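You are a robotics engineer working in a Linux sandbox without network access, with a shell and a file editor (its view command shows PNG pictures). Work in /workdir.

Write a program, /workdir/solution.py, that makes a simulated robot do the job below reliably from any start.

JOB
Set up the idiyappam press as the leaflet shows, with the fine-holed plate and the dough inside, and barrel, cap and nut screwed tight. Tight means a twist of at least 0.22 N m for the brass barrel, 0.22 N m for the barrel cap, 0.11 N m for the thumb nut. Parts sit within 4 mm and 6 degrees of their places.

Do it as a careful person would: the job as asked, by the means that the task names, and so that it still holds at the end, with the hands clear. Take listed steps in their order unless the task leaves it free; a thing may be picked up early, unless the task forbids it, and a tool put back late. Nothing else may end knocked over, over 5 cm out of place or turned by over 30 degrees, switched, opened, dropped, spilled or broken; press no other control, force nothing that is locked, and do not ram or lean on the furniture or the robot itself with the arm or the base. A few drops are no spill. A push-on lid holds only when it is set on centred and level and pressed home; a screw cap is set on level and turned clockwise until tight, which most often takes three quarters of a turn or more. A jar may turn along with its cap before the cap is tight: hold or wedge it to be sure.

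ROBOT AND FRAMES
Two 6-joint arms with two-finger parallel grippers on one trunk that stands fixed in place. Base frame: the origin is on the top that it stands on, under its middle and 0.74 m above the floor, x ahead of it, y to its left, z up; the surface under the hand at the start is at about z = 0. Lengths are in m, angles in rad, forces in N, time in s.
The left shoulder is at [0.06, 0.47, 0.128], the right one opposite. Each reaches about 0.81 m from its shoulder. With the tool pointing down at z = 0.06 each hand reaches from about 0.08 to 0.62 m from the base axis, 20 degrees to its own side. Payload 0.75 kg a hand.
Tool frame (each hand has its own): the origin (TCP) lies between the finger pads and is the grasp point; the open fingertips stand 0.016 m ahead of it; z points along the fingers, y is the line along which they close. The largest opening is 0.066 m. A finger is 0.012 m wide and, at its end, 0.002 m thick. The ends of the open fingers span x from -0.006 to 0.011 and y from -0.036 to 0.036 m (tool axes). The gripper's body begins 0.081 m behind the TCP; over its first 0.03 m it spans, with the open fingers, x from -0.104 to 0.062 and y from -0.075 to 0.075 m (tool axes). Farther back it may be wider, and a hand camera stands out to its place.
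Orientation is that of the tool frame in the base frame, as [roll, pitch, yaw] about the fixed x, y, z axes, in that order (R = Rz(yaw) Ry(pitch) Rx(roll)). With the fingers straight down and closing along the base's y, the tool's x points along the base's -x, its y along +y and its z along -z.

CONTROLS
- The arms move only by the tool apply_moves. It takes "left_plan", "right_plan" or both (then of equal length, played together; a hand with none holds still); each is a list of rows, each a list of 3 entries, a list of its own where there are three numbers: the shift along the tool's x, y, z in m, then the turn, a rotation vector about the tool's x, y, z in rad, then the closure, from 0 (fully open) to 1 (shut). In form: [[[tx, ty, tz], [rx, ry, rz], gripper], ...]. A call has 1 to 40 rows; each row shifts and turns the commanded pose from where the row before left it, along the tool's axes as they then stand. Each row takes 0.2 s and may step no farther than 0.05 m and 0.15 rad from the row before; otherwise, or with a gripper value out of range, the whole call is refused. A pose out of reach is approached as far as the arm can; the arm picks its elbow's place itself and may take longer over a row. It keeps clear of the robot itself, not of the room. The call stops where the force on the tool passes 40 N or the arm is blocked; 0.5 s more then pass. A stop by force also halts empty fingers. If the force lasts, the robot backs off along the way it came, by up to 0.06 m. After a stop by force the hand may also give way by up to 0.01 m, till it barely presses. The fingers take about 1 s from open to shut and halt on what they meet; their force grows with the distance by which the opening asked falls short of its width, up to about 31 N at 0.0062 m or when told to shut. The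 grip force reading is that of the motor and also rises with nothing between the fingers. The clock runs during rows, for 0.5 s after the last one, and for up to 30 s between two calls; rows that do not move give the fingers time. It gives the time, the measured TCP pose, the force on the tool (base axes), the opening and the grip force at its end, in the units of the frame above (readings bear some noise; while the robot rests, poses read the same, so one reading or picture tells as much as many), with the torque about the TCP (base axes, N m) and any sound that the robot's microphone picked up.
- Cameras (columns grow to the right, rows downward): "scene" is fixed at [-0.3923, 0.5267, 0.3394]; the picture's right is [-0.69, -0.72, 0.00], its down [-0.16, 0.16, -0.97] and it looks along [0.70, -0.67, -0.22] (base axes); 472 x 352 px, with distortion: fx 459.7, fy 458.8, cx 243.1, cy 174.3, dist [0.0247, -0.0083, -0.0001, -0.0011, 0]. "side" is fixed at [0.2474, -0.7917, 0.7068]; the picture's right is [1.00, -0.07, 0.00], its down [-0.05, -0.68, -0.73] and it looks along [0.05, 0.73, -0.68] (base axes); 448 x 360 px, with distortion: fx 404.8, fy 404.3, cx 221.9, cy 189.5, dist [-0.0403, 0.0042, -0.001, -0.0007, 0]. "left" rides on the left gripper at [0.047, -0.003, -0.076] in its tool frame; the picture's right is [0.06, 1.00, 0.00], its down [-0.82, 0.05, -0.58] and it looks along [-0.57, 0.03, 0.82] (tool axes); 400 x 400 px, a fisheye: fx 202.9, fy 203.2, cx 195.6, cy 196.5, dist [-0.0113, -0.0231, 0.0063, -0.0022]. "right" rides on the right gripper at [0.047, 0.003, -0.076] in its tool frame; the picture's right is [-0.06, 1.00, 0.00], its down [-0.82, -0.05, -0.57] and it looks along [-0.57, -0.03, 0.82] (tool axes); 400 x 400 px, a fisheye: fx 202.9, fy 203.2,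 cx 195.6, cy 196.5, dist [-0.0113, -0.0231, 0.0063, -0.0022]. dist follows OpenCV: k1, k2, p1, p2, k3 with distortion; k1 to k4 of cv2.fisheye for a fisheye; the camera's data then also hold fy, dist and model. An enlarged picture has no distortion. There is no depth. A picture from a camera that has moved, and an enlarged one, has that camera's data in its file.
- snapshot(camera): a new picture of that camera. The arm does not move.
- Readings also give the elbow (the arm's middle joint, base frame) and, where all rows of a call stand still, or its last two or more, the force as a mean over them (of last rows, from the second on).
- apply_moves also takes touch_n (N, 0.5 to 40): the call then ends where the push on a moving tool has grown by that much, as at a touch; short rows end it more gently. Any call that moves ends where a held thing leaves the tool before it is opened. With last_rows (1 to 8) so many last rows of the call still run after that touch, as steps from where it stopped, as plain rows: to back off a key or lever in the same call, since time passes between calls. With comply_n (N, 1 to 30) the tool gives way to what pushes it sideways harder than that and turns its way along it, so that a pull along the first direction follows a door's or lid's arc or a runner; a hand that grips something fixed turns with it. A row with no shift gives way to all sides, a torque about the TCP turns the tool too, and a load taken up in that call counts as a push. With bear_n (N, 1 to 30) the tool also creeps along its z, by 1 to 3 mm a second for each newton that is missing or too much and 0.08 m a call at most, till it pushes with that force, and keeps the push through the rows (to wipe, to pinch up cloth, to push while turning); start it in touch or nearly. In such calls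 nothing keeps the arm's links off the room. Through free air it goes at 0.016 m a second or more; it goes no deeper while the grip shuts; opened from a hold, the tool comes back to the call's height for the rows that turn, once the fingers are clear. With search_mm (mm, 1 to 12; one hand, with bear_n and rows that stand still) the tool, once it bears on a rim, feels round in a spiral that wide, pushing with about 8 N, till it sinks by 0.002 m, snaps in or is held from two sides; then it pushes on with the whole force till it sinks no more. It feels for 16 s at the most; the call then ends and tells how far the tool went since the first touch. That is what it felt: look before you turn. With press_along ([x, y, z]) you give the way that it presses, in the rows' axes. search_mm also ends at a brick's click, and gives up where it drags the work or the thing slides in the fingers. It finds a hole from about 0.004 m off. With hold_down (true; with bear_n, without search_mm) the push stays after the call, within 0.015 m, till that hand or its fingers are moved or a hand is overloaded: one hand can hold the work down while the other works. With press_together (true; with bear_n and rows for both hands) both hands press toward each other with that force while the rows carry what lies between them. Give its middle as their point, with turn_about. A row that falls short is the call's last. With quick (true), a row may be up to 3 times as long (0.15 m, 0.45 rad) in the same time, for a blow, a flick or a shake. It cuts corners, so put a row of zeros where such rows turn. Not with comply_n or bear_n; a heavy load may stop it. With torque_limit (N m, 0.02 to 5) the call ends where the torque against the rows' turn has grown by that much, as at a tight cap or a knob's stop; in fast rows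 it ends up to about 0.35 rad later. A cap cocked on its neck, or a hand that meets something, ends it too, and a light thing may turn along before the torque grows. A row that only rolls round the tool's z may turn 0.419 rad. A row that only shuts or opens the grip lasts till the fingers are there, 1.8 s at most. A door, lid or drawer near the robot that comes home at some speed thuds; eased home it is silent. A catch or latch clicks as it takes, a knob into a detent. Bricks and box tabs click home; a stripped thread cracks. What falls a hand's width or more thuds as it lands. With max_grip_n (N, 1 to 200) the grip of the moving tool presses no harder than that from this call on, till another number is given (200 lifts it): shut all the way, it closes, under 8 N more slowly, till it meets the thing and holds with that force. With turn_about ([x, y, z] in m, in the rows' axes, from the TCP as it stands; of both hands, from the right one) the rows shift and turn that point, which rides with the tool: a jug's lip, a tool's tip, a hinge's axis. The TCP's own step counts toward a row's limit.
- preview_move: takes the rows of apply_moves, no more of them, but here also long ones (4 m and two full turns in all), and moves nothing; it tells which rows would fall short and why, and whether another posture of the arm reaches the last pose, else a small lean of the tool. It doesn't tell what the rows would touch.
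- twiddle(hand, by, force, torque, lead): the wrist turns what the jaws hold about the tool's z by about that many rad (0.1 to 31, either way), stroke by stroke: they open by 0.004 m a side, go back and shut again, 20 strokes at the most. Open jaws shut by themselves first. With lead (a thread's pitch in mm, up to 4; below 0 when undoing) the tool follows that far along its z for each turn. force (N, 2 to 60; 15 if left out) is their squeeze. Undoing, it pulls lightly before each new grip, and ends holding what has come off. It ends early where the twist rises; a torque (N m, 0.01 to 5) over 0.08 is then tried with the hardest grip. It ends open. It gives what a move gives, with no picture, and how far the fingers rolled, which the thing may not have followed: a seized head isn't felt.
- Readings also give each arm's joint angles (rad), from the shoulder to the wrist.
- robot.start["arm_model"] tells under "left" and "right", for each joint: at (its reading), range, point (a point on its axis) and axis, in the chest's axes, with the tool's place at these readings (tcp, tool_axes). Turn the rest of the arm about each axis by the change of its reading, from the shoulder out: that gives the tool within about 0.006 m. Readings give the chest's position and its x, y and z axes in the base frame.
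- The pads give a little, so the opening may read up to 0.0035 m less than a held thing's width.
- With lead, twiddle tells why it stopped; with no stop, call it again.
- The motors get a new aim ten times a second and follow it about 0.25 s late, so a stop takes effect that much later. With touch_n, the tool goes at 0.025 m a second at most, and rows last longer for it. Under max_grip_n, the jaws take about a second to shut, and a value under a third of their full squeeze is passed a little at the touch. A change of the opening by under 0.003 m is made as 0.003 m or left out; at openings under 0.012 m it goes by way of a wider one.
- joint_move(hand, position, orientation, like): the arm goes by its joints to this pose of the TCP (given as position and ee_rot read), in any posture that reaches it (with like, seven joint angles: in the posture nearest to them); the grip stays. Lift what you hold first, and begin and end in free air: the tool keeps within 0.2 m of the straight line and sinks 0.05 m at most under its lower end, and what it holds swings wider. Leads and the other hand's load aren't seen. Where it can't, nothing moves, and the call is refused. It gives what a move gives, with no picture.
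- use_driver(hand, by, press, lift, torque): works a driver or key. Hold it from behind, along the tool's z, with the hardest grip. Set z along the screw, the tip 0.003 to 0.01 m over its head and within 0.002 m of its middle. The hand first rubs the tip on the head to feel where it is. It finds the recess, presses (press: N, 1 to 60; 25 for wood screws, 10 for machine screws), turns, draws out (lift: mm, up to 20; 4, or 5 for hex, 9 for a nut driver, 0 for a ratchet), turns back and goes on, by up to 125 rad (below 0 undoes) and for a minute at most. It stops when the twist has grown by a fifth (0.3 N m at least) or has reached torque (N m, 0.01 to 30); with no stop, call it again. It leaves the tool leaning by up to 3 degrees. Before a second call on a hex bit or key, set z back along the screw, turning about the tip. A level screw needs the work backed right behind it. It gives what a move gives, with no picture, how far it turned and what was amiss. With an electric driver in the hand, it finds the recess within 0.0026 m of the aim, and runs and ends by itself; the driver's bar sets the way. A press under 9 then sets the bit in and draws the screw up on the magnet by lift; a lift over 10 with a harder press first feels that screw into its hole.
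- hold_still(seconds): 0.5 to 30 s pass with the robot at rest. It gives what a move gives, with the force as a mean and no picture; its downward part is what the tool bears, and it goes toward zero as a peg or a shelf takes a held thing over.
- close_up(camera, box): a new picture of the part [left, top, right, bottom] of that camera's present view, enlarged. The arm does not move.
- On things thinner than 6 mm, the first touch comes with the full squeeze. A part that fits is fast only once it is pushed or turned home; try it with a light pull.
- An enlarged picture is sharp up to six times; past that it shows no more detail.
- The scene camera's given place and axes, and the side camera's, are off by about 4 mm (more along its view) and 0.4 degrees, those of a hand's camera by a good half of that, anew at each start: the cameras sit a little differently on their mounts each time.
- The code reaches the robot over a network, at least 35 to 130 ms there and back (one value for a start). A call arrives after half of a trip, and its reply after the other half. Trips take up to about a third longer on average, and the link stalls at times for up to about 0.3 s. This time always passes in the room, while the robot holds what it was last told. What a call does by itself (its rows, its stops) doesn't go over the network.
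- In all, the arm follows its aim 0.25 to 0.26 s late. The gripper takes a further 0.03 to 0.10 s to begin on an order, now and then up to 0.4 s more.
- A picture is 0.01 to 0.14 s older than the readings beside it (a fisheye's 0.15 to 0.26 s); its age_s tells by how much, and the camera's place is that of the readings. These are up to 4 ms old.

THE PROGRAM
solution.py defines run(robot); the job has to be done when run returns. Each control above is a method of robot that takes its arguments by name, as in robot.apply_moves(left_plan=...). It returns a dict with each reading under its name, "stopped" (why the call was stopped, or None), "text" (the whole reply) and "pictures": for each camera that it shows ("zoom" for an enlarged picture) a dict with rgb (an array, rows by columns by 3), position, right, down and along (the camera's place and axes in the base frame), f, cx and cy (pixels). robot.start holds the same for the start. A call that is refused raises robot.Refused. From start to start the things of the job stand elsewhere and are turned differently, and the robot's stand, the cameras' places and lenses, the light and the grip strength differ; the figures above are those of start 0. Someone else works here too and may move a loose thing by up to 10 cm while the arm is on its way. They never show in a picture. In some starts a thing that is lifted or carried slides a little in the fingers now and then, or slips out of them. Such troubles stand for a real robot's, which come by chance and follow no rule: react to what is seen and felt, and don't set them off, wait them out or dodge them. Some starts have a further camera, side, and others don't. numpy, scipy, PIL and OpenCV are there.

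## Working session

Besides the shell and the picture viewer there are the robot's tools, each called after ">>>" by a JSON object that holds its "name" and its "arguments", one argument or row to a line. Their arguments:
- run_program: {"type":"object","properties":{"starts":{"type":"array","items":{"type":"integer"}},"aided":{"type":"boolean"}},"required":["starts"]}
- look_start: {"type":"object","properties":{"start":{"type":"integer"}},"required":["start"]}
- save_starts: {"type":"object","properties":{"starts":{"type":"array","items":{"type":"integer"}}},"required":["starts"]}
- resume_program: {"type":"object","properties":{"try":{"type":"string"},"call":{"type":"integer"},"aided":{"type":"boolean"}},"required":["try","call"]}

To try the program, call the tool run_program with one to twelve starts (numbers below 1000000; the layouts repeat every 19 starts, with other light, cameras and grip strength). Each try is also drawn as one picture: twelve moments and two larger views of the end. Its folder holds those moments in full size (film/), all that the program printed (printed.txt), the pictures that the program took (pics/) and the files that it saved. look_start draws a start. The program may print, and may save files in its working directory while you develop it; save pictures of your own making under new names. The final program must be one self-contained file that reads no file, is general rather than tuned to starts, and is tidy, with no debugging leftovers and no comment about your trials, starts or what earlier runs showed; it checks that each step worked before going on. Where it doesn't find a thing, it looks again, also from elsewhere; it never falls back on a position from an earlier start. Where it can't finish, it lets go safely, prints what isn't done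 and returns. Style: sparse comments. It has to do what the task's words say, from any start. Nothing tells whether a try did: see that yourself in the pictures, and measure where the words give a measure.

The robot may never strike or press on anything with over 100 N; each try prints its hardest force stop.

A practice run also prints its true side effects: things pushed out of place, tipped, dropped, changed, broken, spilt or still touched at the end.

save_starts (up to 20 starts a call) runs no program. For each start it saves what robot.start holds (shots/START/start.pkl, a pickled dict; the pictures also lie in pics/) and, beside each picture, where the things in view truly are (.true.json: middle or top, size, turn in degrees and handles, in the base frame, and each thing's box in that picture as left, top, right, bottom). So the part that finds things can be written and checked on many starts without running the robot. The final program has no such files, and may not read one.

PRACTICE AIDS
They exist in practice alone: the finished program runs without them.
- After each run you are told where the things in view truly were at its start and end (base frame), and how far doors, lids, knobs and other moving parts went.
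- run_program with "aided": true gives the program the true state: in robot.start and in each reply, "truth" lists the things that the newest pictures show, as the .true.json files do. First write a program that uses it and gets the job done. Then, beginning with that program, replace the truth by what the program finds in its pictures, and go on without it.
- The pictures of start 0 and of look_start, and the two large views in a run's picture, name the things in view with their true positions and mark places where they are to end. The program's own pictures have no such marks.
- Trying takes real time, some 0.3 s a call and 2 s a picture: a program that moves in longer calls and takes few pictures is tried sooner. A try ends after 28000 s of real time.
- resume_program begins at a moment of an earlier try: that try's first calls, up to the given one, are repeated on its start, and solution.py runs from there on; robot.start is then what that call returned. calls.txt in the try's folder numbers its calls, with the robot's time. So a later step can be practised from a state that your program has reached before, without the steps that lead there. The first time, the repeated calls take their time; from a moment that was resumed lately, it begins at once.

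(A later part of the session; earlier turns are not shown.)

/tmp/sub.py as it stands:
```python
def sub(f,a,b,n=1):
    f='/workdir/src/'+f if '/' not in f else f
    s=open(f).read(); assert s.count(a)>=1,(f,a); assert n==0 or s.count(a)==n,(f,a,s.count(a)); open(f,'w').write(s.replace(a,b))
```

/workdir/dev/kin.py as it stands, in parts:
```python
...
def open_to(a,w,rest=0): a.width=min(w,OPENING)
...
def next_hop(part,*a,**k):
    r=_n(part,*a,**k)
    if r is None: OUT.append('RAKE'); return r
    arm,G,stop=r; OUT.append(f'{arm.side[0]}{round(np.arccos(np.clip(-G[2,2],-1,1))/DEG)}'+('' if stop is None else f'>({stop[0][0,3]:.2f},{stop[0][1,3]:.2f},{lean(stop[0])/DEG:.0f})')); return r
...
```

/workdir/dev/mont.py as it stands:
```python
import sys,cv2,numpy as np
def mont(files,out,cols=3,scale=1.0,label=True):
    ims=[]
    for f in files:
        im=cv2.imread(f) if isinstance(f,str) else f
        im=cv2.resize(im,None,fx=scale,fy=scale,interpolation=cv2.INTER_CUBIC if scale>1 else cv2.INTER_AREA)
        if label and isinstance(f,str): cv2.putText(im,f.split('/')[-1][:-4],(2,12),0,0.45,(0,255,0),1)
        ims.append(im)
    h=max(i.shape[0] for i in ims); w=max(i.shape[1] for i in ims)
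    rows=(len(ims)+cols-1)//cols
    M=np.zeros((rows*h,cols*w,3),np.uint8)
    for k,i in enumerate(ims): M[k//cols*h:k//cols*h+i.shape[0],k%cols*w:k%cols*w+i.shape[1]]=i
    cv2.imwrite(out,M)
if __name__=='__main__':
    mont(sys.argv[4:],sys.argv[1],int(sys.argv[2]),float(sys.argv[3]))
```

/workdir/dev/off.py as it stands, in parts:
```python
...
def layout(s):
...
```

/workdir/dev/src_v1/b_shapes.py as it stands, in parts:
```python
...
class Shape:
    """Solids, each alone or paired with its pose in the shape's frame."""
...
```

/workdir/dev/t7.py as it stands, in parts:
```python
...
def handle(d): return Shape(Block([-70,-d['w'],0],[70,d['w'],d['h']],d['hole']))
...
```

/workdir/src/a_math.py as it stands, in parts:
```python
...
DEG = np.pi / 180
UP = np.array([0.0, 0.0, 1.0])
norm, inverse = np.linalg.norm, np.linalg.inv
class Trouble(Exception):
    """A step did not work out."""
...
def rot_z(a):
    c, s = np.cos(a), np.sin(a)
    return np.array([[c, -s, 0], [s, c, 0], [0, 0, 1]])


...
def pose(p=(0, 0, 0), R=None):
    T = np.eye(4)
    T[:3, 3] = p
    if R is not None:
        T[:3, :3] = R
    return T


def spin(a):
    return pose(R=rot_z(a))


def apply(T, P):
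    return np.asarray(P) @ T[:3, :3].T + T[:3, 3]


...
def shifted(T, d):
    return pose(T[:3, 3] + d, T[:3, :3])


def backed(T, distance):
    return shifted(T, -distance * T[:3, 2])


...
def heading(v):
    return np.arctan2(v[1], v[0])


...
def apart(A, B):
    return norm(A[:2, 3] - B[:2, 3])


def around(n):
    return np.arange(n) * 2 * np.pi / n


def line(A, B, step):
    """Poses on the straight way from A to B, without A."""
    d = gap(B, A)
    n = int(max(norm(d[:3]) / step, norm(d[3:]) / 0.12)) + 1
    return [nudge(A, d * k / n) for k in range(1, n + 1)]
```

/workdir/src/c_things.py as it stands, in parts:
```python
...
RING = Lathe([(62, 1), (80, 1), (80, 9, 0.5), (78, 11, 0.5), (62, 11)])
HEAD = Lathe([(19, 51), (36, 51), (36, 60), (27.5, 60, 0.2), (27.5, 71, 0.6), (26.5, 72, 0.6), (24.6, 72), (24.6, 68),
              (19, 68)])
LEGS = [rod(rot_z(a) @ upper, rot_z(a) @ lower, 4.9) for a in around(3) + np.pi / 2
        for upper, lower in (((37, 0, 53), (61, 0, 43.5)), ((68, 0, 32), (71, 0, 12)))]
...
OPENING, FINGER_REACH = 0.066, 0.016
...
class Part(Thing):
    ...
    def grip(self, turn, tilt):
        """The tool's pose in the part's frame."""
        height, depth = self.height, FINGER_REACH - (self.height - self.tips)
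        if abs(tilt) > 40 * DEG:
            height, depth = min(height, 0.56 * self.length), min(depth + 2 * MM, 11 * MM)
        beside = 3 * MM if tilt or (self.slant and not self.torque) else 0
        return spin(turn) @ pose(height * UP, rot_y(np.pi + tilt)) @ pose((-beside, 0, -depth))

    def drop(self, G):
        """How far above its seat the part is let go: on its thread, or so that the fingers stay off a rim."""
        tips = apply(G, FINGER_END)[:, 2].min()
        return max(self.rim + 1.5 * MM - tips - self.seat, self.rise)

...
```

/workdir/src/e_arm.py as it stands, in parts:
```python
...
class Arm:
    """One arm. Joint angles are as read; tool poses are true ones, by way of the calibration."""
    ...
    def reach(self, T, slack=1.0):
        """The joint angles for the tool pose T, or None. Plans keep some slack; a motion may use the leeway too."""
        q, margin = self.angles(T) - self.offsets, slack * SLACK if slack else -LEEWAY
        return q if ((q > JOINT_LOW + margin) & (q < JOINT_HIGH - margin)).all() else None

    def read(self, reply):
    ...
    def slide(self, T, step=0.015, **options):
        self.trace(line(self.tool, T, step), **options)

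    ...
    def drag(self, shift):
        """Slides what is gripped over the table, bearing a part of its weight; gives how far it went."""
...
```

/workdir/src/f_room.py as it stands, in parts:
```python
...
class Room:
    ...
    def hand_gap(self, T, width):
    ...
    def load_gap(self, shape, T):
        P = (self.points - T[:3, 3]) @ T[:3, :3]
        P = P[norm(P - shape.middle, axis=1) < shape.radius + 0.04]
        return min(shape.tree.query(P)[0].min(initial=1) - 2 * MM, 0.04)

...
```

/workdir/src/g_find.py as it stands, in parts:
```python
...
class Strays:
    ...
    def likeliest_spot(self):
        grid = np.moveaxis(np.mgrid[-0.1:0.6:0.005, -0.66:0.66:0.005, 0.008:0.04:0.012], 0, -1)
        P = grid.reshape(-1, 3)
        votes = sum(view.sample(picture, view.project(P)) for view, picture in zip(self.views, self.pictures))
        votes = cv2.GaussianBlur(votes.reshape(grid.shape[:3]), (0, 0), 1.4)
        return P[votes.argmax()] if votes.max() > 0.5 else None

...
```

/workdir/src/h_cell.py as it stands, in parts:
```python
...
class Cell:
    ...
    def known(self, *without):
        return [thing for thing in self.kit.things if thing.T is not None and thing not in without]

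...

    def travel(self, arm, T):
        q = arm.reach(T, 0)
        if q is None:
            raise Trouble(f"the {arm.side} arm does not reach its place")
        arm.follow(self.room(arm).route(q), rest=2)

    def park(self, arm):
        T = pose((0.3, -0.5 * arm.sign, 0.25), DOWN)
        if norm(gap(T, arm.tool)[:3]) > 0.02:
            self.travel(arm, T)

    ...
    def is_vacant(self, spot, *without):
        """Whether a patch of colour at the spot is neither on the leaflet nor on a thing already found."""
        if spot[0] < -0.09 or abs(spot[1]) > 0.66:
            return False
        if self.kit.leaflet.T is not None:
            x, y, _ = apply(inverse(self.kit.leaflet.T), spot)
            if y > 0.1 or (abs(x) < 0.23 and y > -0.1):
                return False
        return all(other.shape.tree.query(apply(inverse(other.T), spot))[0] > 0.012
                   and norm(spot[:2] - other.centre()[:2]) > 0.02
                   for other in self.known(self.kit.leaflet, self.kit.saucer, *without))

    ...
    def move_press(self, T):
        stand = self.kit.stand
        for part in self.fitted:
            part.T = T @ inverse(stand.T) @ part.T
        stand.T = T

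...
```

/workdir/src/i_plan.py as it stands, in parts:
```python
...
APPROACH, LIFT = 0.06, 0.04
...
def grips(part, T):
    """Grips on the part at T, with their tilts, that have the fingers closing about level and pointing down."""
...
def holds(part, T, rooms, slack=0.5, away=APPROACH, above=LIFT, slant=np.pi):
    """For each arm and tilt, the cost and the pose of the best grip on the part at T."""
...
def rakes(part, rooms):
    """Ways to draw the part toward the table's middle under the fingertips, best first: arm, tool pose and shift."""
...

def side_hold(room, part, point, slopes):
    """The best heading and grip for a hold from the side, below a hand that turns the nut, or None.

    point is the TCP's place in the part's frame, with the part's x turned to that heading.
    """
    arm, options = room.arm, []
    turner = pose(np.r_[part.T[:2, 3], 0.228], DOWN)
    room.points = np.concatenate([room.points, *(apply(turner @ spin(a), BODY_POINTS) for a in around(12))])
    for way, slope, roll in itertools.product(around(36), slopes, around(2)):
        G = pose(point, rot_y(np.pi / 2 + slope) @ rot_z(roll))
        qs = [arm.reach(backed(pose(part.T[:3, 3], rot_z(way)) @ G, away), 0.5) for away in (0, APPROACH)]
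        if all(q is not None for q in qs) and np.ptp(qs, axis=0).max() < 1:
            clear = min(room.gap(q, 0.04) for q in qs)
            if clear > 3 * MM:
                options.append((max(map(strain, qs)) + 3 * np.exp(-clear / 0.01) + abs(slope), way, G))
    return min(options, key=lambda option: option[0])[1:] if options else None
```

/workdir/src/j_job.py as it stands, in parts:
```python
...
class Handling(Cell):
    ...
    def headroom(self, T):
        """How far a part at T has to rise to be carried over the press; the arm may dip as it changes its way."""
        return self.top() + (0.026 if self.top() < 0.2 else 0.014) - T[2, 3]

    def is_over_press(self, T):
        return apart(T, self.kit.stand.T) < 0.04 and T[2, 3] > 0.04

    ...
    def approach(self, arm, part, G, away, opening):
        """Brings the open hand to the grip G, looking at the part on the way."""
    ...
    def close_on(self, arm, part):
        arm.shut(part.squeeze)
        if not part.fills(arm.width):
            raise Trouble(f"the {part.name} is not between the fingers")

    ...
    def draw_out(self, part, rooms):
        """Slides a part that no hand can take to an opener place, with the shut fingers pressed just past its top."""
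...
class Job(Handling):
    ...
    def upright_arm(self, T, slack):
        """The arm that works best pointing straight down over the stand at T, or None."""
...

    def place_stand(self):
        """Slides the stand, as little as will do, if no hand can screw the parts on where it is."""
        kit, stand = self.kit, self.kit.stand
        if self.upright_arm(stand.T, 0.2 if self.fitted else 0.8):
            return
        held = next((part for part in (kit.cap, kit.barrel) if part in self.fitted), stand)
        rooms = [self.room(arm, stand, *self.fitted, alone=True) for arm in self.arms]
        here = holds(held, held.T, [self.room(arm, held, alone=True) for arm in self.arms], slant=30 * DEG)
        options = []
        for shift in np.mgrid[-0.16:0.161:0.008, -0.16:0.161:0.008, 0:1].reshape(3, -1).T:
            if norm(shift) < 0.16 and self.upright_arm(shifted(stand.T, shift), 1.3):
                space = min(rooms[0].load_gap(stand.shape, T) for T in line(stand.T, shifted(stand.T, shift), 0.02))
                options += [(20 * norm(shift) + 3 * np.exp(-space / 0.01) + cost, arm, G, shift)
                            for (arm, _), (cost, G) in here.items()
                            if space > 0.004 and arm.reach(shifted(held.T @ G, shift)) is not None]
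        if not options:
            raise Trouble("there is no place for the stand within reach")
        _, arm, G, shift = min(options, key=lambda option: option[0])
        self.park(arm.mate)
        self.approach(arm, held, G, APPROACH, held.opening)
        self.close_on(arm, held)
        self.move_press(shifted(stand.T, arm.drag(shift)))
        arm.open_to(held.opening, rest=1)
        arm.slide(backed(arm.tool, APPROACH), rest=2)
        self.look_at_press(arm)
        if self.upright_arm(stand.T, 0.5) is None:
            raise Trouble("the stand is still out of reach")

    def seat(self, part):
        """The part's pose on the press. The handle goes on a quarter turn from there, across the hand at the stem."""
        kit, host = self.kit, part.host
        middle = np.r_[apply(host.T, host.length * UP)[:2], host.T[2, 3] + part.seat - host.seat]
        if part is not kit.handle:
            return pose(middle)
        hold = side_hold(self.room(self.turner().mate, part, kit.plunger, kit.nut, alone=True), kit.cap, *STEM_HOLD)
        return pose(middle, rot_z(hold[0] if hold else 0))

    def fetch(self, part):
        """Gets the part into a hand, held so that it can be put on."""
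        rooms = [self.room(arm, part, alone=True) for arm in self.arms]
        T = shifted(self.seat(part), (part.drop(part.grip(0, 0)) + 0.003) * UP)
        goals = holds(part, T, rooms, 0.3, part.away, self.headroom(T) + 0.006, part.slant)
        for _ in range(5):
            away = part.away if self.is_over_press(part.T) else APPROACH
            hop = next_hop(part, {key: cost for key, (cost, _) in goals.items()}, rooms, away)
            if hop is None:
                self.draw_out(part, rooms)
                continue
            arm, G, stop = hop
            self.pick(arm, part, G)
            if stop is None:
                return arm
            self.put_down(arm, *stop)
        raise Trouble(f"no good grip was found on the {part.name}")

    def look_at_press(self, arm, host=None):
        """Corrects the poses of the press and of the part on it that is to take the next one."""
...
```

```bash
cd /workdir; cat src/e_arm.py src/f_room.py; cat dev/o_t.py
```

```text
# ---------------------------------------------------------------- arms

UPPER_ARM, FOREARM, HAND, ELBOW_BEND = 0.3059, 0.300, 0.1997, 0.196
JOINT_LOW = np.array([-1.3, -1.75, 0.45, -2.98, 0.15, -2.98])
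JOINT_HIGH = np.array([1.322, 1.17, 3.0, 2.98, 2.16, 2.98])
SLACK = np.array([0.025, 0.05, 0.2, 0.12, 0.12, 0.12])
LEEWAY = np.array([0, 0.02, 0.13, 0.03, 0.01, 0.03])
DOWN = rot_y(np.pi)
SPIRAL = [radius * MM * rot_z(k * np.pi / 4)[0] for k, radius in enumerate([*np.linspace(0.8, 2.6, 22), 1.3, 0])]


def camera_pose(picture):
    axes = np.array([picture["right"], picture["down"], picture["along"]]).T
    return pose(picture["position"], Rotation.from_matrix(axes).as_matrix())


class Arm:
    """One arm. Joint angles are as read; tool poses are true ones, by way of the calibration."""

    def __init__(self, robot, side):
        self.robot, self.side, self.sign = robot, side, 1 if side == "right" else -1
        self.shoulder = np.array([0.06, -0.47 * self.sign, 0.128])
        self.offsets = np.zeros(6)
        self.aim, self.mate = None, None
        self.lead, self.trim = np.zeros(6), np.zeros(6)
        self.closure, self.load, self.in_hand, self.taken_from = 0.0, None, None, None
        self.read(robot.start)
        self.lens = robot.start["pictures"][side]
        self.mount, self.seen_mount = inverse(self.tool) @ camera_pose(self.lens), None

    def chain(self, q):
        """Elbow, wrist and tool pose at the joint angles q."""
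        base = rot_z(self.sign * q[0])
        fore = base @ rot_y(q[1] + q[2])
        elbow = self.shoulder + UPPER_ARM * (base @ rot_y(q[1] + ELBOW_BEND))[:, 2]
        wrist = elbow + FOREARM * fore[:, 2]
        R = fore @ rot_z(self.sign * q[3]) @ rot_y(q[4]) @ rot_z(self.sign * q[5])
        return elbow, wrist, pose(wrist + HAND * R[:, 2], R)

    def angles(self, T):
        w = T[:3, 3] - HAND * T[:3, 2] - self.shoulder
        c = np.clip((w @ w - UPPER_ARM ** 2 - FOREARM ** 2) / (2 * UPPER_ARM * FOREARM), -1, 1)
        bend = np.arccos(c)
        rise = np.arctan2(np.hypot(w[0], w[1]), w[2]) - np.arctan2(FOREARM * np.sin(bend), UPPER_ARM + FOREARM * c)
        M = (rot_z(heading(w)) @ rot_y(rise + bend)).T @ T[:3, :3]
        return np.array([self.sign * heading(w), rise - ELBOW_BEND, bend + ELBOW_BEND,
                         self.sign * heading(M[:, 2]), lean(M), self.sign * np.arctan2(M[2, 1], -M[2, 0])])

    def tool_at(self, q):
        return self.chain(q + self.offsets)[2]

    def reach(self, T, slack=1.0):
        """The joint angles for the tool pose T, or None. Plans keep some slack; a motion may use the leeway too."""
        q, margin = self.angles(T) - self.offsets, slack * SLACK if slack else -LEEWAY
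        return q if ((q > JOINT_LOW + margin) & (q < JOINT_HIGH - margin)).all() else None

    def read(self, reply):
        self.reply = reply
        R = Rotation.from_euler("xyz", reply[self.side + "_ee_rot"]).as_matrix()
        self.q = self.angles(pose(reply[self.side + "_position"], R))
        self.tool = self.tool_at(self.q)
        self.width = reply[self.side + "_gripper_width"]
        if self.load:
            self.load.T = self.tool @ self.in_hand

    def holding(self, T):
        """The tool pose that has the load at T."""
        return T @ inverse(self.in_hand)

    def pull(self, q):
        """How far the command has to lie beyond q to make up for sag and friction."""
        fore = FOREARM * np.sin(q[1] + q[2])
        span = fore + UPPER_ARM * np.sin(q[1] + ELBOW_BEND)
        sag = np.array([0, -38 * span, -27 * fore, 0, 0, 0])
        friction = np.array([2.5, 3 + 22 * abs(span), 5.2, 2.5, 2.8, 2])
        return (sag + friction * self.lead) * 1e-3 + self.trim

    def take_aim(self):
        """Puts the commanded pose, unknown after a stop, where the arm stands."""
        self.lead = np.zeros(6)
        q = self.q + self.pull(self.q)
        aim = self.chain(q)[2]
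        self.read(self.robot.joint_move(
            hand=self.side, position=aim[:3, 3].tolist(), like=np.insert(q, 2, 0).tolist(),
            orientation=Rotation.from_matrix(aim[:3, :3]).as_euler("xyz").tolist()))
        self.aim = aim

    def plan(self, steps):
        return {self.side + "_plan": [[S[:3, 3].tolist(), rot_log(S[:3, :3]).tolist(), self.closure] for S in steps]}

    def is_allowed(self, poses):
        """Whether the robot, which keeps clear of itself by its own measure, would take the tool through the poses."""
        path = [self.reach(T, 0) for T in poses]
        if any(q is None for q in path):
            return False
        aims = [self.aim] + [self.chain(q + self.pull(q))[2] for q in path]
        reply = self.robot.preview_move(**self.plan(inverse(A) @ B for A, B in zip(aims, aims[1:])))
        return "fall short" not in reply["text"]

    def play(self, steps, **options):
        """Plays steps in the tool's frame; tells whether the call was stopped."""
        aim, self.aim = self.aim, None
        for i in range(0, len(steps), 40):
            self.read(self.robot.apply_moves(**self.plan(steps[i:i + 40]), **options))
            if self.reply["stopped"] or "out of reach" in self.reply["text"]:
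                self.mate.aim = None
                return True
        if aim is not None:
            self.aim = functools.reduce(np.matmul, steps, aim)
        return False

    def follow(self, path, rest=0, free=True):
        """Goes through the postures; in free air, what it misses the last one by is learnt."""
        if self.aim is None:
            self.take_aim()
        aims, last = [self.aim], self.q
        for q in path:
            self.lead = np.clip(self.lead + (q - last) / 0.002, -1, 1)
            last = q
            aims += line(aims[-1], self.chain(q + self.pull(q))[2], 0.048)
        stopped = self.play([inverse(A) @ B for A, B in zip(aims, aims[1:])] + [np.eye(4)] * rest)
        if stopped or np.abs(last - self.q)[:3].max() > 0.08:
            self.aim = None
            raise Trouble(f"the {self.side} arm was stopped on its way")
        if self.load and not self.load.fills(self.width):
            raise Trouble(f"the {self.load.name} has slipped out of the fingers")
        if free:
            self.learn(last, 0.3)

    def learn(self, q, share):
        self.trim += share * np.clip(q - self.q, -0.02, 0.02)

    def relax(self):
        """Eases the command, so that the arm neither pushes nor creeps."""
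        if self.aim is None:
            return self.take_aim()
        self.lead = np.zeros(6)
        self.follow([self.q], free=False)

    def roll(self, angle, step, pitch=0.0, push=0.0, **options):
        """Turns the tool clockwise about its own axis, along a thread; tells whether it was stopped."""
        n = int(abs(angle) / step) + 1
        turns = [pose(pitch * angle / (2 * np.pi * n) * UP, rot_z(angle / n))] * n
        return self.play([pose(push * UP)] + turns, **options)

    def trace(self, poses, **options):
        path = [self.reach(T, 0) for T in poses]
        if any(q is None for q in path) or np.abs(np.diff([self.q] + path, axis=0)).max() > 0.6:
            raise Trouble(f"the {self.side} arm cannot go straight to its place")
        self.follow(path, **options)

    def slide(self, T, step=0.015, **options):
        self.trace(line(self.tool, T, step), **options)

    def settle(self, T, within, tries=6):
        """Moves to T and corrects till the tool is that near to it, sideways."""
        for _ in range(tries):
            self.slide(T)
            miss = gap(T, self.tool)
            if norm(miss[:3] * [1, 1, 0.5]) < within:
                break

    def feel_round(self, T):
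        self.trace([shifted(T, shift) for shift in SPIRAL], rest=1, free=False)

    def drag(self, shift):
        """Slides what is gripped over the table, bearing a part of its weight; gives how far it went."""
        start = self.tool
        aim = shifted(start, 0.006 * UP)
        for _ in range(int(norm(shift) / 0.008) + 6):
            self.trace([aim], free=False)
            left = (shift - gap(self.tool, start)[:3]) * [1, 1, 0]
            if norm(left) < 0.003:
                break
            aim = shifted(aim, left * min(0.8, 0.008 / norm(left)))
        self.relax()
        return gap(self.tool, start)[:3] * [1, 1, 0]

    def open_to(self, width, rest=0):
        self.closure = float(np.clip(1 - width / OPENING, 0, 1))
        self.play([np.eye(4)] * (1 + rest))

    def shut(self, force):
        self.closure = 1.0
        self.play([np.eye(4)] * 3, max_grip_n=force)

    def snapshot(self):
        return View(self.robot.snapshot(camera=self.side)["pictures"][self.side], self)

    def sight(self, q, P):
        """The share of the points that the camera sees from the posture q, past the fingers and the load."""
        view = View(self.lens, self)
        view.q = q
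        view.place()
        clear = self.load.shape.hit(view.tool @ self.in_hand, P, view.eye - P) > 1
        return np.mean(clear & view.sample(view.free, view.project(P)))

    def close_up(self, points, border):
        """An enlarged picture of the points and a border round them."""
        whole = View(self.lens, self)
        uv = whole.project(points)
        border = border * whole.focal[0] / norm(points.mean(0) - whole.eye)
        low = np.clip(uv.min(0) - border, 0, whole.size - 30)
        high = np.clip(uv.max(0) + border, low + 30, whole.size)
        reply = self.robot.close_up(camera=self.side, box=[int(v) for v in (*low, *high)])
        return View(reply["pictures"]["zoom"], self)


# ---------------------------------------------------------------- keeping clear

FINGER_BOXES = np.array([[(-7, 0, 6), (12, 4, 15)], [(-15, 0, -12), (15, 10, 6)], [(-19, 1, -23), (18, 15, -12)],
                         [(-25, 1, -35), (21, 19, -23)], [(-38, 4, -81), (29, 34, -35)]]) * MM
BODY_BOXES = np.array([[(-38, -80, -118), (38, 80, -77)], [(-110, -40, -115), (66, 40, -77)],
                       [(-125, -45, -165), (66, 45, -115)], [(30, -25, -95), (72, 25, -60)]]) * MM
BODY_CORNERS = np.array([c for box in BODY_BOXES for c in itertools.product(*box.T)])
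BODY_POINTS = Shape(*(Block(*box / MM) for box in BODY_BOXES), grain=30).points
POST = Shape(rod((0, 0, 0), (0, 0, 50), 52), rod((0, 0, 50), (0, 0, 110), 38), rod((0, 0, 100), (-190, 0, 600), 22),
             grain=18).points
PEDESTAL = Shape(rod((0, 0, 0), (0, 0, 15), 105), rod((0, 0, 15), (0, 0, 90), 68), grain=22).points
COLUMN, COLUMN_RADIUS = np.arange(-0.1, 0.03, 0.02)[:, None] * UP, 0.085  # under a shoulder; its hand is kept off
LINK_RADIUS = 0.045


def box_distance(P, boxes):
    if not len(P):
        return 1.0
    outside = np.maximum(np.maximum(boxes[:, 0] - P[:, None], P[:, None] - boxes[:, 1]), 0)
    return np.sqrt((outside ** 2).sum(2).min())


def link_distance(P, a, b):
    t = np.clip((P - a) @ (b - a) / ((b - a) @ (b - a)), 0, 1)
    return norm(P - a - t[:, None] * (b - a), axis=1).min() - LINK_RADIUS


def arm_points(arm):
    elbow, wrist, T = arm.chain(arm.q)
    joints = [arm.shoulder, elbow, wrist, backed(T, 0.16)[:3, 3]]
    links = [rod(a / MM, b / MM, LINK_RADIUS / MM) for a, b in zip(joints, joints[1:])]
    hand = np.concatenate([BODY_POINTS, *finger_pieces(arm.width)])
    return np.r_[Shape(*links, grain=35).points, apply(arm.tool, hand)]


class Room:
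    """What one arm has to keep clear of."""

    def __init__(self, arm, others, things, wall):
        self.arm, self.wall = arm, wall
        robot = [POST, *map(arm_points, others)] + [PEDESTAL + arm.shoulder * [1, side, 0] for side in (-1, 1)]
        self.points = np.concatenate(robot + [apply(thing.T, thing.shape.points) for thing in things])

    def hand_gap(self, T, width):
        P = (self.points - T[:3, 3]) @ T[:3, :3]
        P = P[(np.abs(P - [-0.025, 0, -0.07]) < [0.14, 0.125, 0.135]).all(1)]
        beside = np.c_[P[:, 0], np.abs(P[:, 1]) - width / 2, P[:, 2]]
        body = apply(T, BODY_CORNERS)
        lowest = apply(T, np.concatenate(FINGER) * [1, 0, 1])[:, 2].min() - abs(T[2, 1]) * (width / 2 + 3 * MM)
        return min(box_distance(P, BODY_BOXES), box_distance(beside, FINGER_BOXES), lowest + 2 * MM,
                   body[:, 2].min(), self.wall - body[:, 0].max(), 0.04)

    def load_gap(self, shape, T):
        P = (self.points - T[:3, 3]) @ T[:3, :3]
        P = P[norm(P - shape.middle, axis=1) < shape.radius + 0.04]
        return min(shape.tree.query(P)[0].min(initial=1) - 2 * MM, 0.04)

    def gap(self, q, width, in_hand=None):
        """The least distance from the arm at q, and what it carries, to anything else."""
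        elbow, wrist, as_read = self.arm.chain(q)
        T = self.arm.tool_at(q)
        least = min(self.hand_gap(T, width), link_distance(self.points, elbow, wrist),
                    link_distance(self.points, wrist, backed(T, 0.16)[:3, 3]),
                    box_distance(apply(inverse(as_read), self.arm.shoulder + COLUMN), BODY_BOXES) - COLUMN_RADIUS)
        if in_hand is not None:
            shape, S = self.arm.load.shape, T @ in_hand
            least = min(least, self.load_gap(shape, S), apply(S, shape.points)[:, 2].min())
        return least

    def raised(self, q, height, aside=0):
        """A posture like q with the tool at least that high, drawn in toward the shoulder where it has to be."""
        T = self.arm.tool_at(q)
        inward = unit((self.arm.shoulder - T[:3, 3]) * [1, 1, 0])
        for pull_in in (0, 0.03, 0.07, 0.12):
            higher = self.arm.reach(shifted(T, max(height - T[2, 3], 0) * UP + pull_in * inward + aside), 0.3)
            if higher is not None and np.abs(higher - q).max() < 1.2:
                return higher
        return q

    def spaced(self, corners, step):
        path = []
        for a, b in zip(corners, corners[1:]):
            middle = self.arm.chain((a + b) / 2)[2]
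            d = np.abs(gap(self.arm.chain(a)[2], middle)) + np.abs(gap(self.arm.chain(b)[2], middle))
            n = int(max(norm(d[:3]) / step, norm(d[3:]) / 0.11, np.abs(b - a).max() / 0.14)) + 1
            if np.abs(b - a).max() > 1e-6:
                path += [a + (b - a) * k / n for k in range(1, n + 1)]
        return path or [corners[-1]]

    def route(self, goal):
        """The clearest of some ways to the posture goal."""
        arm = self.arm
        start, measure = arm.q, lambda q: self.gap(q, arm.width, arm.in_hand)
        ends = min(measure(start), measure(goal))
        ways = [[start, self.raised(start, height), self.raised(goal, height), goal]
                for height in (0.15, 0.19, 0.23, 0.27, 0.31)]
        for a, b in [way[1:3] for way in ways[::2]]:
            drawn_in = [np.r_[q[0], -0.35, 1.75, 0, 1.74, q[5]] for q in (a, b)]
            ways += [[start, a, drawn_in[0], b, goal], [start, a, drawn_in[1], b, goal],
                     [start, a, *drawn_in, b, goal]]
        a, b = ways[3][1:3]
        for aside in 0.1 * circle(1, 1):
            ways += [[start, self.raised(start, 0.27, aside), b, goal],
                     [start, a, self.raised(goal, 0.27, aside), goal]]
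        ways.insert(0 if apart(arm.tool, arm.tool_at(goal)) < 0.06 else 5, [start, goal])
        best, best_gap = None, min(0.006, 0.5 * ends)
        for way in ways:
            path = self.spaced(way, 0.03 if arm.load else 0.04)
            least = 1.0
            for q in self.spaced(way, 0.015):
                near_end = min(np.abs(q - start).max(), np.abs(q - goal).max())
                least = min(least, measure(q) + max(0.02 - ends, 0) * max(1 - near_end / 0.12, 0))
                if least <= best_gap:
                    break
            else:
                best, best_gap = path, least
                if least > 0.018:
                    break
        if best is None:
            raise Trouble(f"there is no clear way for the {arm.side} arm")
        return best
def go(J):
    arm=J.arms[1]; reread(J,552); arm.take_aim()
    for q2 in (0.5,0.45,0.4,0.35,0.32,0.29,0.26):
        q=np.array([0.8,0.65,q2,0,1.7,0]); A=arm.chain(q+arm.pull(q))[2]
        r=RB.preview_move(**arm.plan([inverse(arm.aim)@A])); print(q2,r['text'][:200].replace('\n',' '))
    J.park(J.arms[0])
    for q2 in (0.5,0.4,0.35,0.32):
        q=np.array([0.8,0.65,q2,0,1.7,0])
        try: J.travel(arm,arm.tool_at(q)) if q2==0.5 else arm.slide(arm.tool_at(q),step=0.004,rest=1)
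        except Trouble as e: print(e, arm.reply['text'][-200:])
        print(q2,arm.q.round(3),(gap(arm.tool,arm.tool_at(q))*SC).round(1))
def run(robot,_run=run):
    global RESUME
    RESUME='/workdir/runs/069_start27/ck_552.pkl'; _run(robot)
```

```bash
cd /workdir; cat > /tmp/e.py <<'E'
exec(open('/tmp/sub.py').read())
s=open('/workdir/src/j_job.py').read()
a=s.index('    def place_stand(self):'); b=s.index('    def seat(self, part):')
s=s[:a]+'''    def slide_stand(self, shifts, *ignored):
        """Slides the stand by the best of some shifts, each given with a cost; tells whether it had room for any."""
        kit, stand = self.kit, self.kit.stand
        held = next((part for part in (kit.cap, kit.barrel) if part in self.fitted), stand)
        room, options = self.room(self.arms[0], stand, *self.fitted, *ignored, alone=True), []
        here = holds(held, held.T, self.rooms(held), slant=(30 if held is stand else 60) * DEG)
        for extra, shift in shifts:
            space = min(room.load_gap(stand.shape, T) for T in line(stand.T, shifted(stand.T, shift), 0.02))
            options += [(extra + 20 * norm(shift) + 3 * np.exp(-space / 0.01) + cost, arm, G, shift)
                        for (arm, _), (cost, G) in here.items()
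                        if space > 0.004 and arm.reach(shifted(held.T @ G, shift)) is not None]
        if not options:
            return False
        _, arm, G, shift = min(options, key=lambda option: option[0])
        self.park(arm.mate)
        self.approach(arm, held, G, APPROACH, held.opening)
        self.close_on(arm, held)
        self.move_press(shifted(stand.T, arm.drag(shift)))
        arm.open_to(held.opening, rest=1)
        arm.slide(backed(arm.tool, APPROACH), rest=2)
        self.look_at_press(arm)
        return True

    def place_stand(self):
        """Slides the stand, as little as will do, if no hand can screw the parts on where it is."""
        stand = self.kit.stand
        if self.upright_arm(stand.T, 0.2 if self.fitted else 0.8):
            return
        grid = np.mgrid[-0.16:0.161:0.008, -0.16:0.161:0.008, 0:1].reshape(3, -1).T
        self.slide_stand([(0, s) for s in grid if norm(s) < 0.16 and self.upright_arm(shifted(stand.T, s), 1.3)])
        if self.upright_arm(stand.T, 0.5) is None:
            raise Trouble("the stand is out of reach")

    def make_way(self, part):
        """Slides the stand so that a hand gets at a part in its ring or close by; tells whether that could be done."""
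        start, P, shifts = self.kit.stand.T, apply(part.T, part.shape.points), []
        if self.is_over_press(part.T) or apart(part.T, start) > 0.16:
            return False
        for shift in clear_shifts(P[P[:, 2] < 0.009] - start[:3, 3]):
            self.move_press(shifted(start, shift))
            if self.upright_arm(self.kit.stand.T, 0.5):
                shifts += [(cost, shift) for cost, _ in holds(part, part.T, self.rooms(part), above=LIFT).values()]
        self.move_press(start)
        return self.slide_stand(shifts, part)

'''+s[b:]
open('/workdir/src/j_job.py','w').write(s)
sub('j_job.py','''        rooms = [self.room(arm, part, alone=True) for arm in self.arms]
        T = shifted(self.seat(part), (part.drop(part.grip(0, 0)) + 0.003) * UP)
        goals = holds(part, T, rooms, 0.3, part.away, self.headroom(T) + 0.006, part.slant)
        for _ in range(5):
            away''','''        for _ in range(6):
            rooms, T = self.rooms(part), shifted(self.seat(part), (part.drop(part.grip(0, 0)) + 0.003) * UP)
            goals = holds(part, T, rooms, 0.3, part.away, self.headroom(T) + 0.006, part.slant)
            away''')
sub('j_job.py','''                self.draw_out(part, rooms)
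                continue''','''                if not self.make_way(part):
                    self.draw_out(part, rooms)
                continue''')
sub('h_cell.py','''    def travel(self, arm, T):''','''    def rooms(self, part):
        return [self.room(arm, part, alone=True) for arm in self.arms]

    def travel(self, arm, T):''')
sub('i_plan.py','''def side_hold(''','''def clear_shifts(P):
    """Shifts of the stand in which its ring does not run into the points, which are given from its middle."""
    steps = np.arange(0, 0.072, 0.002)
    for way in around(36):
        shifts = np.outer(steps, rot_z(way)[0])
        met = (np.abs(norm((P - shifts[:, None])[..., :2], axis=2) - 0.071) < 0.009).sum(1)
        count = np.cumprod(met <= met[0]).sum()
        yield from (shifts[i] for i in {count // 2, count - 1} if steps[i] > 0.008)


def side_hold(''')
sub('h_cell.py','spot[0] < -0.09','spot[0] < -0.05')
sub('g_find.py','np.mgrid[-0.1:0.6:0.005','np.mgrid[-0.04:0.6:0.005')
E
python3 /tmp/e.py; grep -n "== \|search\|hop none" runs/076_start57/log.txt | cut -c1-200 | head -20; grep -n "class Shape" -A32 src/b_shapes.py
```

```text
1:   0    0  == recover: ck_0
16:  61  126  == mount fine-holed plate: ck_61
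31:  72  145  == recover: ck_72
39: 121  270    search (.,.,.,.) fine-ho
41: 131  318     == viewed from 121: ck_131
46: 131  318    -> search  fine-ho [2 0 0] [ 276 -107  0]L0 true [0.274, -0.107, 0.004] yaw -12.0 tilt 0
54: 135  328  == mount fine-holed plate: ck_135
57: 135  328   hop none
61: 135  328  == recover: ck_135
69: 179  455    search (.,.,.,.) fine-ho
71: 189  503     == viewed from 179: ck_189
76: 189  503    -> search  fine-ho [2 0 0] [ 276 -107  0]L0 true [0.274, -0.107, 0.004] yaw -12.0 tilt 0
81: 191  512  == mount fine-holed plate: ck_191
84: 191  512   hop none
88: 191  512  == recover: ck_191
96: 235  641    search (.,.,.,.) fine-ho
98: 245  689     == viewed from 235: ck_245
103: 245  689    -> search  fine-ho [2 0 1] [ 276 -107  1]L0 true [0.274, -0.107, 0.004] yaw -12.0 tilt 0
108: 247  698  == mount fine-holed plate: ck_247
111: 247  698   hop none
121:class Shape:
122-    """Solids, each alone or paired with its pose in the shape's frame."""
123-
124-    def __init__(self, *solids, grain=9):
125-        self.solids = [s if isinstance(s, tuple) else (s, np.eye(4)) for s in solids]
126-        self.pieces = [apply(T, solid.surface(grain * MM)) for solid, T in self.solids]
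127-        self.points = np.concatenate(self.pieces)
128-        self.middle = (self.points.min(0) + self.points.max(0)) / 2
129-        self.radius = norm(self.points - self.middle, axis=1).max() + 2 * MM
130-        self.tree = KDTree(self.points)
131-
132-    def edges(self, eye, step):
133-        """Points, tangents, outward normals and weights of the creases and outlines."""
134-        parts = []
135-        for solid, T in self.solids:
136-            R = T[:3, :3].T
137-            parts += [(apply(T, p), t @ R, n @ R, w) for p, t, n, w in solid.edges(apply(inverse(T), eye), step)]
138-        return [np.concatenate(column) for column in zip(*parts)]
139-
140-    def hit(self, T, O, V):
141-        """The first hit along each ray, with the shape standing at T."""
142-        O, V = np.broadcast_to(apply(inverse(T), O), V.shape), V @ T[:3, :3]
143-        first = np.full(len(V), np.inf)
144-        near = norm(np.cross(self.middle - O, unit(V)), axis=1) < self.radius
145-        if near.any():
146-            first[near] = np.min([solid.hit(apply(inverse(S), O[near]), V[near] @ inverse(S)[:3, :3].T)
147-                                  for solid, S in self.solids], axis=0)
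148-        return first
```

```bash
cd /workdir; cat > dev/ring.py <<'E'
exec(open('/workdir/dev/off.py').read())
rng=np.random.default_rng(int(sys.argv[1]))
for _n in ('park','approach','close_on','look_at_press'): setattr(Job,_n,lambda *a,**k:None)
Arm.drag=lambda a,s:s; Arm.open_to=Arm.slide=lambda *a,**k:None
for it in range(int(sys.argv[2])):
    s=rng.integers(19); J=layout(s); K=J.kit; J.place_stand()
    i=rng.choice([0,0,2,3,4,6,6,5,1]); part=K.parts[i]
    for p in K.parts[:i]: p.T=K.stand.T@pose(p.seat*UP); J.fitted.append(p)
    SP=apply(K.stand.T,Shape(HEAD,*LEGS,RING,grain=3).points); others=KDTree(np.concatenate([SP]+[apply(t.T,t.shape.points) for t in J.known(part,K.stand)]))
    fine=Shape(*part.shape.solids,grain=3).points
    for _ in range(500):
        k=rng.integers(len(part.rests)); r=rng.uniform(0,0.12+0.03*(i in(1,3,5))); a=rng.uniform(0,6.28)
        T=pose(K.stand.T[:3,3]*[1,1,0]+r*rot_z(a)[:,0])@spin(rng.uniform(0,6.28))@part.rests[k]
        P=apply(T,fine); rr=norm((P-K.stand.T[:3,3])[:,:2],axis=1)
        if others.query(P)[0].min()>0.002 and not ((abs(rr-0.071)<0.009)&(P[:,2]<0.011)).any(): break
    part.T=T; t0=time.process_time(); out=[]
    for _ in range(3):
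        rooms, T = J.rooms(part), shifted(J.seat(part), (part.drop(part.grip(0, 0)) + 0.003) * UP)
        goals = holds(part, T, rooms, 0.3, part.away, J.headroom(T) + 0.006, part.slant)
        hop=next_hop(part,{k_:c for k_,(c,_) in goals.items()},rooms,APPROACH)
        if hop: out.append(f'hop {hop[0].side} {np.arccos(-(part.T@hop[1])[2,2])/DEG:.0f} {"" if hop[2] is None else "via"}'); break
        S=K.stand.T; ok=J.make_way(part); out.append(f'way {ok} {apart(S,K.stand.T)*1e3:.0f}')
        if not ok: out.append(f'rakes {len(rakes(part,rooms))} STUCK'); break
    print(s,part.name[:6],'rest',k,f'r{r*1e3:.0f}',*out,f'cpu {time.process_time()-t0:.0f}',flush=True)
E
(OMP_NUM_THREADS=1 timeout 550 python3 dev/ring.py 1 60 > /tmp/r1.txt 2>&1 &); OMP_NUM_THREADS=1 timeout 550 python3 dev/ring.py 2 60 > /tmp/r2.txt 2>&1; cat /tmp/r1.txt /tmp/r2.txt | sort -k2,2 -k4,4
```

```text
18 barrel rest 0 r138 hop right 15  cpu 0
6 barrel rest 1 r138 hop right 37  cpu 0
7 barrel rest 1 r111 hop right 37  cpu 0
14 barrel rest 2 r146 hop right 50 via cpu 8
0 cap rest 0 r115 hop right 0  cpu 1
11 cap rest 0 r14 way False 0 rakes 0 STUCK cpu 55
16 cap rest 0 r31 way False 0 rakes 0 STUCK cpu 37
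18 cap rest 0 r2 way False 0 rakes 0 STUCK cpu 49
6 cap rest 0 r31 way False 0 rakes 0 STUCK cpu 27
3 cap rest 1 r107 hop right 45 via cpu 9
12 cap rest 2 r18 way False 0 rakes 0 STUCK cpu 53
8 cap rest 2 r12 way True 16 hop right 50 via cpu 72
8 cap rest 2 r17 way True 10 hop left 50 via cpu 64
15 dough rest 0 r116 hop right 15  cpu 0
16 dough rest 0 r22 way True 26 hop right 30  cpu 49
10 fine-h rest 0 r116 hop right 0  cpu 1
11 fine-h rest 0 r0 way False 0 rakes 0 STUCK cpu 35
11 fine-h rest 0 r34 way False 0 rakes 0 STUCK cpu 15
12 fine-h rest 0 r13 way True 44 hop right 0  cpu 42
14 fine-h rest 0 r24 way True 22 hop left 0  cpu 40
14 fine-h rest 0 r32 way True 26 hop right 30 via cpu 32
15 fine-h rest 0 r106 way True 36 hop right 30 via cpu 20
5 fine-h rest 0 r8 way True 16 hop right 30 via cpu 31
7 fine-h rest 0 r116 hop left 15  cpu 1
8 fine-h rest 0 r16 way True 38 hop left 0  cpu 39
9 fine-h rest 0 r31 way False 0 rakes 0 STUCK cpu 14
9 fine-h rest 0 r34 way True 28 hop left 30 via cpu 26
11 handle rest 0 r130 hop right 30 via cpu 2
16 handle rest 0 r145 hop left 0 via cpu 2
18 handle rest 0 r124 hop right 0  cpu 0
1 nut rest 0 r8 way False 0 rakes 0 STUCK cpu 69
8 nut rest 0 r29 way False 0 rakes 0 STUCK cpu 58
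6 nut rest 1 r104 way True 36 hop right 50 via cpu 34
14 nut rest 2 r23 way False 0 rakes 0 STUCK cpu 57
16 plunge rest 1 r144 hop right 41 via cpu 4
2 plunge rest 1 r104 hop left 41 via cpu 4
5 plunge rest 1 r105 way True 36 hop left 41 via cpu 14
```

```bash
cd /workdir; cat > /tmp/t4.py <<'E'
exec(open('/workdir/dev/off.py').read())
J=layout(0); K=J.kit
for t in K.things: t.T=None
K.stand.T=pose((0.3,0,0),rot_z(30*DEG))   # legs at 120,240,0 -> sector middle at 180
for i,k in ((0,0),(6,0),(6,2),(6,1),(4,0),(4,2),(2,1)):
    part=K.parts[i]
    for p in K.parts: p.T=None
    for p in K.parts[:i]: p.T=K.stand.T@pose(p.seat*UP)
    if i==6: K.handle.T=K.handle.T@spin(60*DEG)
    room=J.room(J.arms[0],part,alone=True)
    for op in (part.opening,min(OPENING,part.width+0.01)):
        row=[]
        for r in np.arange(0.018,0.05,0.005):
            if r+part.width/2>0.0625: continue
            T=pose((0.3-r,0,0))@part.rests[k]
            best=max((min(room.hand_gap(T@G,op),room.hand_gap(backed(T@G,0.03),op),room.hand_gap(backed(T@G,0.06),op)),tilt,(T@G)[:3,2]) for tilt,G in grips(part,T)) if 0 else max([(min(room.hand_gap(backed(T@G,d),op) for d in (0,0.03,0.06)),round(tilt/DEG)) for tilt,G in grips(part,T)])
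            row.append(f'r{r*1e3:.0f}:{best[0]*1e3:.1f}@{best[1]}')
        print(part.name[:5],k,f'op{op*1e3:.0f}',*row)
E
python3 /tmp/t4.py
```

```text
fine- 0 op66 r18:0.0@40 r23:0.0@40 r28:0.0@40 r33:0.0@40 r38:0.0@40
fine- 0 op56 r18:0.0@40 r23:0.0@40 r28:0.0@40 r33:0.0@40 r38:0.0@40
nut 0 op50 r18:0.0@40 r23:0.0@40 r28:0.0@40 r33:0.0@40 r38:0.0@40 r43:0.0@40 r48:0.0@40
nut 0 op38 r18:0.0@40 r23:0.0@40 r28:0.0@40 r33:0.0@40 r38:0.0@40 r43:0.0@40 r48:0.0@40
nut 2 op50 r18:0.0@180 r23:0.0@180 r28:1.7@130 r33:0.0@180 r38:0.0@180 r43:0.0@180 r48:0.0@180
nut 2 op38 r18:0.0@180 r23:0.0@180 r28:1.7@130 r33:2.5@130 r38:0.3@135 r43:0.0@180 r48:0.0@180
nut 1 op50 r18:0.0@130 r23:1.5@-140 r28:4.1@-140 r33:1.3@-140 r38:0.0@130 r43:0.0@130 r48:0.0@130
nut 1 op38 r18:0.0@130 r23:1.5@-140 r28:5.3@-140 r33:4.2@-140 r38:1.9@-135 r43:0.0@130 r48:0.4@-135
cap 0 op66 r18:0.0@40 r23:0.0@40 r28:0.0@40 r33:0.0@40
cap 0 op66 r18:0.0@40 r23:0.0@40 r28:0.0@40 r33:0.0@40
cap 2 op66 r18:0.0@180 r23:0.0@180 r28:0.6@130 r33:0.0@180
cap 2 op66 r18:0.0@180 r23:0.0@180 r28:0.6@130 r33:0.0@180
dough 1 op61 r18:0.0@135 r23:0.0@135 r28:0.0@135 r33:3.5@-140 r38:3.5@-135 r43:3.4@-135
dough 1 op49 r18:0.0@135 r23:0.0@135 r28:2.2@-140 r33:6.2@-140 r38:5.2@-135 r43:3.4@-135
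```

```bash
cd /workdir; cat > /tmp/t5.py <<'E'
exec(open('/workdir/dev/off.py').read())
J=layout(0); K=J.kit
for t in K.things: t.T=None
K.stand.T=pose((0.3,0,0),rot_z(30*DEG))   # legs at 120,240,0 -> sector middle at 180
for i,k in ((0,0),(6,0),(6,2),(6,1),(4,0),(4,2),(2,1)):
    part=K.parts[i]
    for p in K.parts: p.T=None
    for p in K.parts[:i]: p.T=K.stand.T@pose(p.seat*UP)
    if i==6: K.handle.T=K.handle.T@spin(60*DEG)
    room=J.room(J.arms[0],part,alone=True); room.points=room.points[norm(room.points[:,:2]-[0.3,0],axis=1)<0.1]
    for op in (part.opening,min(OPENING,part.width+0.01)):
        row=[]
        for r in np.arange(0.061-part.width/2,0.015,-0.005):
          res=[]
          for a in np.arange(0,61,10):
            T=pose(np.array([0.3,0,0])-r*rot_z(a*DEG)[:,0])@part.rests[k]
            for tilt,G in grips(part,T):
                g=room.hand_gap(T@G,op)
                if g>0: res.append((min(room.hand_gap(backed(T@G,d),op) for d in (0,0.03,0.06)),round(tilt/DEG),a,round((heading((T@G)[:3,1])/DEG-a)%180)))
          b=max(res,default=(0,0,0,0)); row.append(f'r{r*1e3:.0f}:{b[0]*1e3:.1f}@t{b[1]}a{b[2]}y{b[3]}')
        print(part.name[:5],k,f'op{op*1e3:.0f}',*row)
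E
python3 /tmp/t5.py
```

```text
fine- 0 op66 r38:2.5@t0a60y90 r33:1.2@t0a60y90 r28:1.1@t-15a60y90 r23:2.1@t-30a60y90 r18:3.5@t30a60y90
fine- 0 op56 r38:0.0@t0a0y0 r33:1.3@t-30a60y90 r28:0.9@t-30a60y90 r23:3.0@t30a40y95 r18:1.1@t30a60y90
nut 0 op50 r47:0.0@t0a0y0 r42:0.0@t0a0y0 r37:0.0@t0a0y0 r32:0.0@t0a0y0 r27:0.0@t0a0y0 r22:0.0@t0a0y0 r17:0.0@t0a0y0
nut 0 op38 r47:0.0@t0a0y0 r42:0.0@t0a0y0 r37:0.0@t0a0y0 r32:0.0@t0a0y0 r27:0.0@t0a0y0 r22:0.0@t0a0y0 r17:0.0@t0a0y0
nut 2 op50 r47:0.0@t0a0y0 r42:0.0@t0a0y0 r37:0.0@t0a0y0 r32:0.6@t130a10y80 r27:0.8@t130a0y90 r22:0.0@t0a0y0 r17:0.0@t0a0y0
nut 2 op38 r47:0.0@t0a0y0 r42:0.0@t0a0y0 r37:0.0@t130a0y90 r32:2.9@t130a0y90 r27:0.8@t130a0y90 r22:0.0@t0a0y0 r17:0.0@t0a0y0
nut 1 op50 r47:0.0@t0a0y0 r42:0.0@t0a0y0 r37:0.4@t-140a30y60 r32:2.1@t-140a0y90 r27:3.7@t-140a0y90 r22:0.6@t-140a0y90 r17:0.0@t0a0y0
nut 1 op38 r47:0.6@t-135a0y90 r42:1.4@t-135a30y60 r37:2.8@t-135a0y90 r32:5.0@t-140a0y90 r27:4.4@t-140a0y90 r22:0.6@t-140a0y90 r17:0.0@t0a0y0
cap 0 op66 r32:0.0@t0a0y0 r28:0.0@t0a0y0 r22:0.0@t0a0y0 r17:0.0@t0a0y0
cap 0 op66 r32:0.0@t0a0y0 r28:0.0@t0a0y0 r22:0.0@t0a0y0 r17:0.0@t0a0y0
cap 2 op66 r32:0.0@t0a0y0 r28:0.9@t130a60y90 r22:4.0@t130a60y90 r17:1.3@t130a60y90
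cap 2 op66 r32:0.0@t0a0y0 r28:0.9@t130a60y90 r22:4.0@t130a60y90 r17:1.3@t130a60y90
dough 1 op61 r42:3.4@t-135a0y90 r37:3.5@t-135a0y90 r32:2.4@t-140a0y90 r27:0.0@t0a0y0 r22:0.0@t0a0y0 r17:0.0@t0a0y0
dough 1 op49 r42:3.5@t-135a10y80 r37:6.2@t-135a0y90 r32:5.2@t-140a0y90 r27:1.6@t135a0y90 r22:0.0@t0a0y0 r17:0.0@t0a0y0
```

```bash
cd /workdir; cat src/a_math.py | sed -n 1,122p; grep -n "mass\|kg\|weigh" -ri dev/*.py /tmp/*.txt 2>/dev/null | head -5
```

```text
"""Sets up the idiyappam press: plate, barrel, dough, plunger, cap, handle and nut, in the leaflet's order.

Things are found and measured by fitting their shapes to the hand cameras' pictures. Poses are 4 x 4 matrices in
the base frame, in metres; shapes are written in millimetres.
"""
import contextlib
import functools
import itertools
import operator

import cv2
import numpy as np
from scipy.optimize import least_squares
from scipy.spatial import KDTree
from scipy.spatial.transform import Rotation

MM = 0.001
DEG = np.pi / 180
UP = np.array([0.0, 0.0, 1.0])
norm, inverse = np.linalg.norm, np.linalg.inv


class Trouble(Exception):
    """A step did not work out."""


# ---------------------------------------------------------------- geometry

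def rot_x(a):
    c, s = np.cos(a), np.sin(a)
    return np.array([[1, 0, 0], [0, c, -s], [0, s, c]])


def rot_y(a):
    c, s = np.cos(a), np.sin(a)
    return np.array([[c, 0, s], [0, 1, 0], [-s, 0, c]])


def rot_z(a):
    c, s = np.cos(a), np.sin(a)
    return np.array([[c, -s, 0], [s, c, 0], [0, 0, 1]])


def rot_exp(w):
    return cv2.Rodrigues(np.array(w, float))[0]


def rot_log(R):
    return Rotation.from_matrix(R).as_rotvec()


def pose(p=(0, 0, 0), R=None):
    T = np.eye(4)
    T[:3, 3] = p
    if R is not None:
        T[:3, :3] = R
    return T


def spin(a):
    return pose(R=rot_z(a))


def apply(T, P):
    return np.asarray(P) @ T[:3, :3].T + T[:3, 3]


def nudge(T, x):
    """Shifts T by x[:3] and turns it about its own origin by x[3:], both in the outer frame's axes."""
    return pose(T[:3, 3] + x[:3], rot_exp(x[3:]) @ T[:3, :3])


def gap(A, B):
    """The nudge that takes B to A."""
    return np.r_[A[:3, 3] - B[:3, 3], rot_log(A[:3, :3] @ B[:3, :3].T)]


def shifted(T, d):
    return pose(T[:3, 3] + d, T[:3, :3])


def backed(T, distance):
    return shifted(T, -distance * T[:3, 2])


def unit(v):
    return v / (norm(v, axis=-1, keepdims=True) + 1e-12)


def wrap(a, period=2 * np.pi):
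    return (a + period / 2) % period - period / 2


def swing(a, b):
    """The least rotation that takes direction a to direction b."""
    w = np.cross(a, b)
    if norm(w) < 1e-9:
        return np.eye(3) if a @ b > 0 else rot_exp(np.pi * unit(np.cross(a, [0.3, 0.5, 0.8])))
    return rot_exp(unit(w) * np.arctan2(norm(w), a @ b))


def heading(v):
    return np.arctan2(v[1], v[0])


def lean(T):
    return np.arccos(np.clip(T[2, 2], -1, 1))


def apart(A, B):
    return norm(A[:2, 3] - B[:2, 3])


def around(n):
    return np.arange(n) * 2 * np.pi / n


def line(A, B, step):
    """Poses on the straight way from A to B, without A."""
    d = gap(B, A)
    n = int(max(norm(d[:3]) / step, norm(d[3:]) / 0.12)) + 1
    return [nudge(A, d * k / n) for k in range(1, n + 1)]
```

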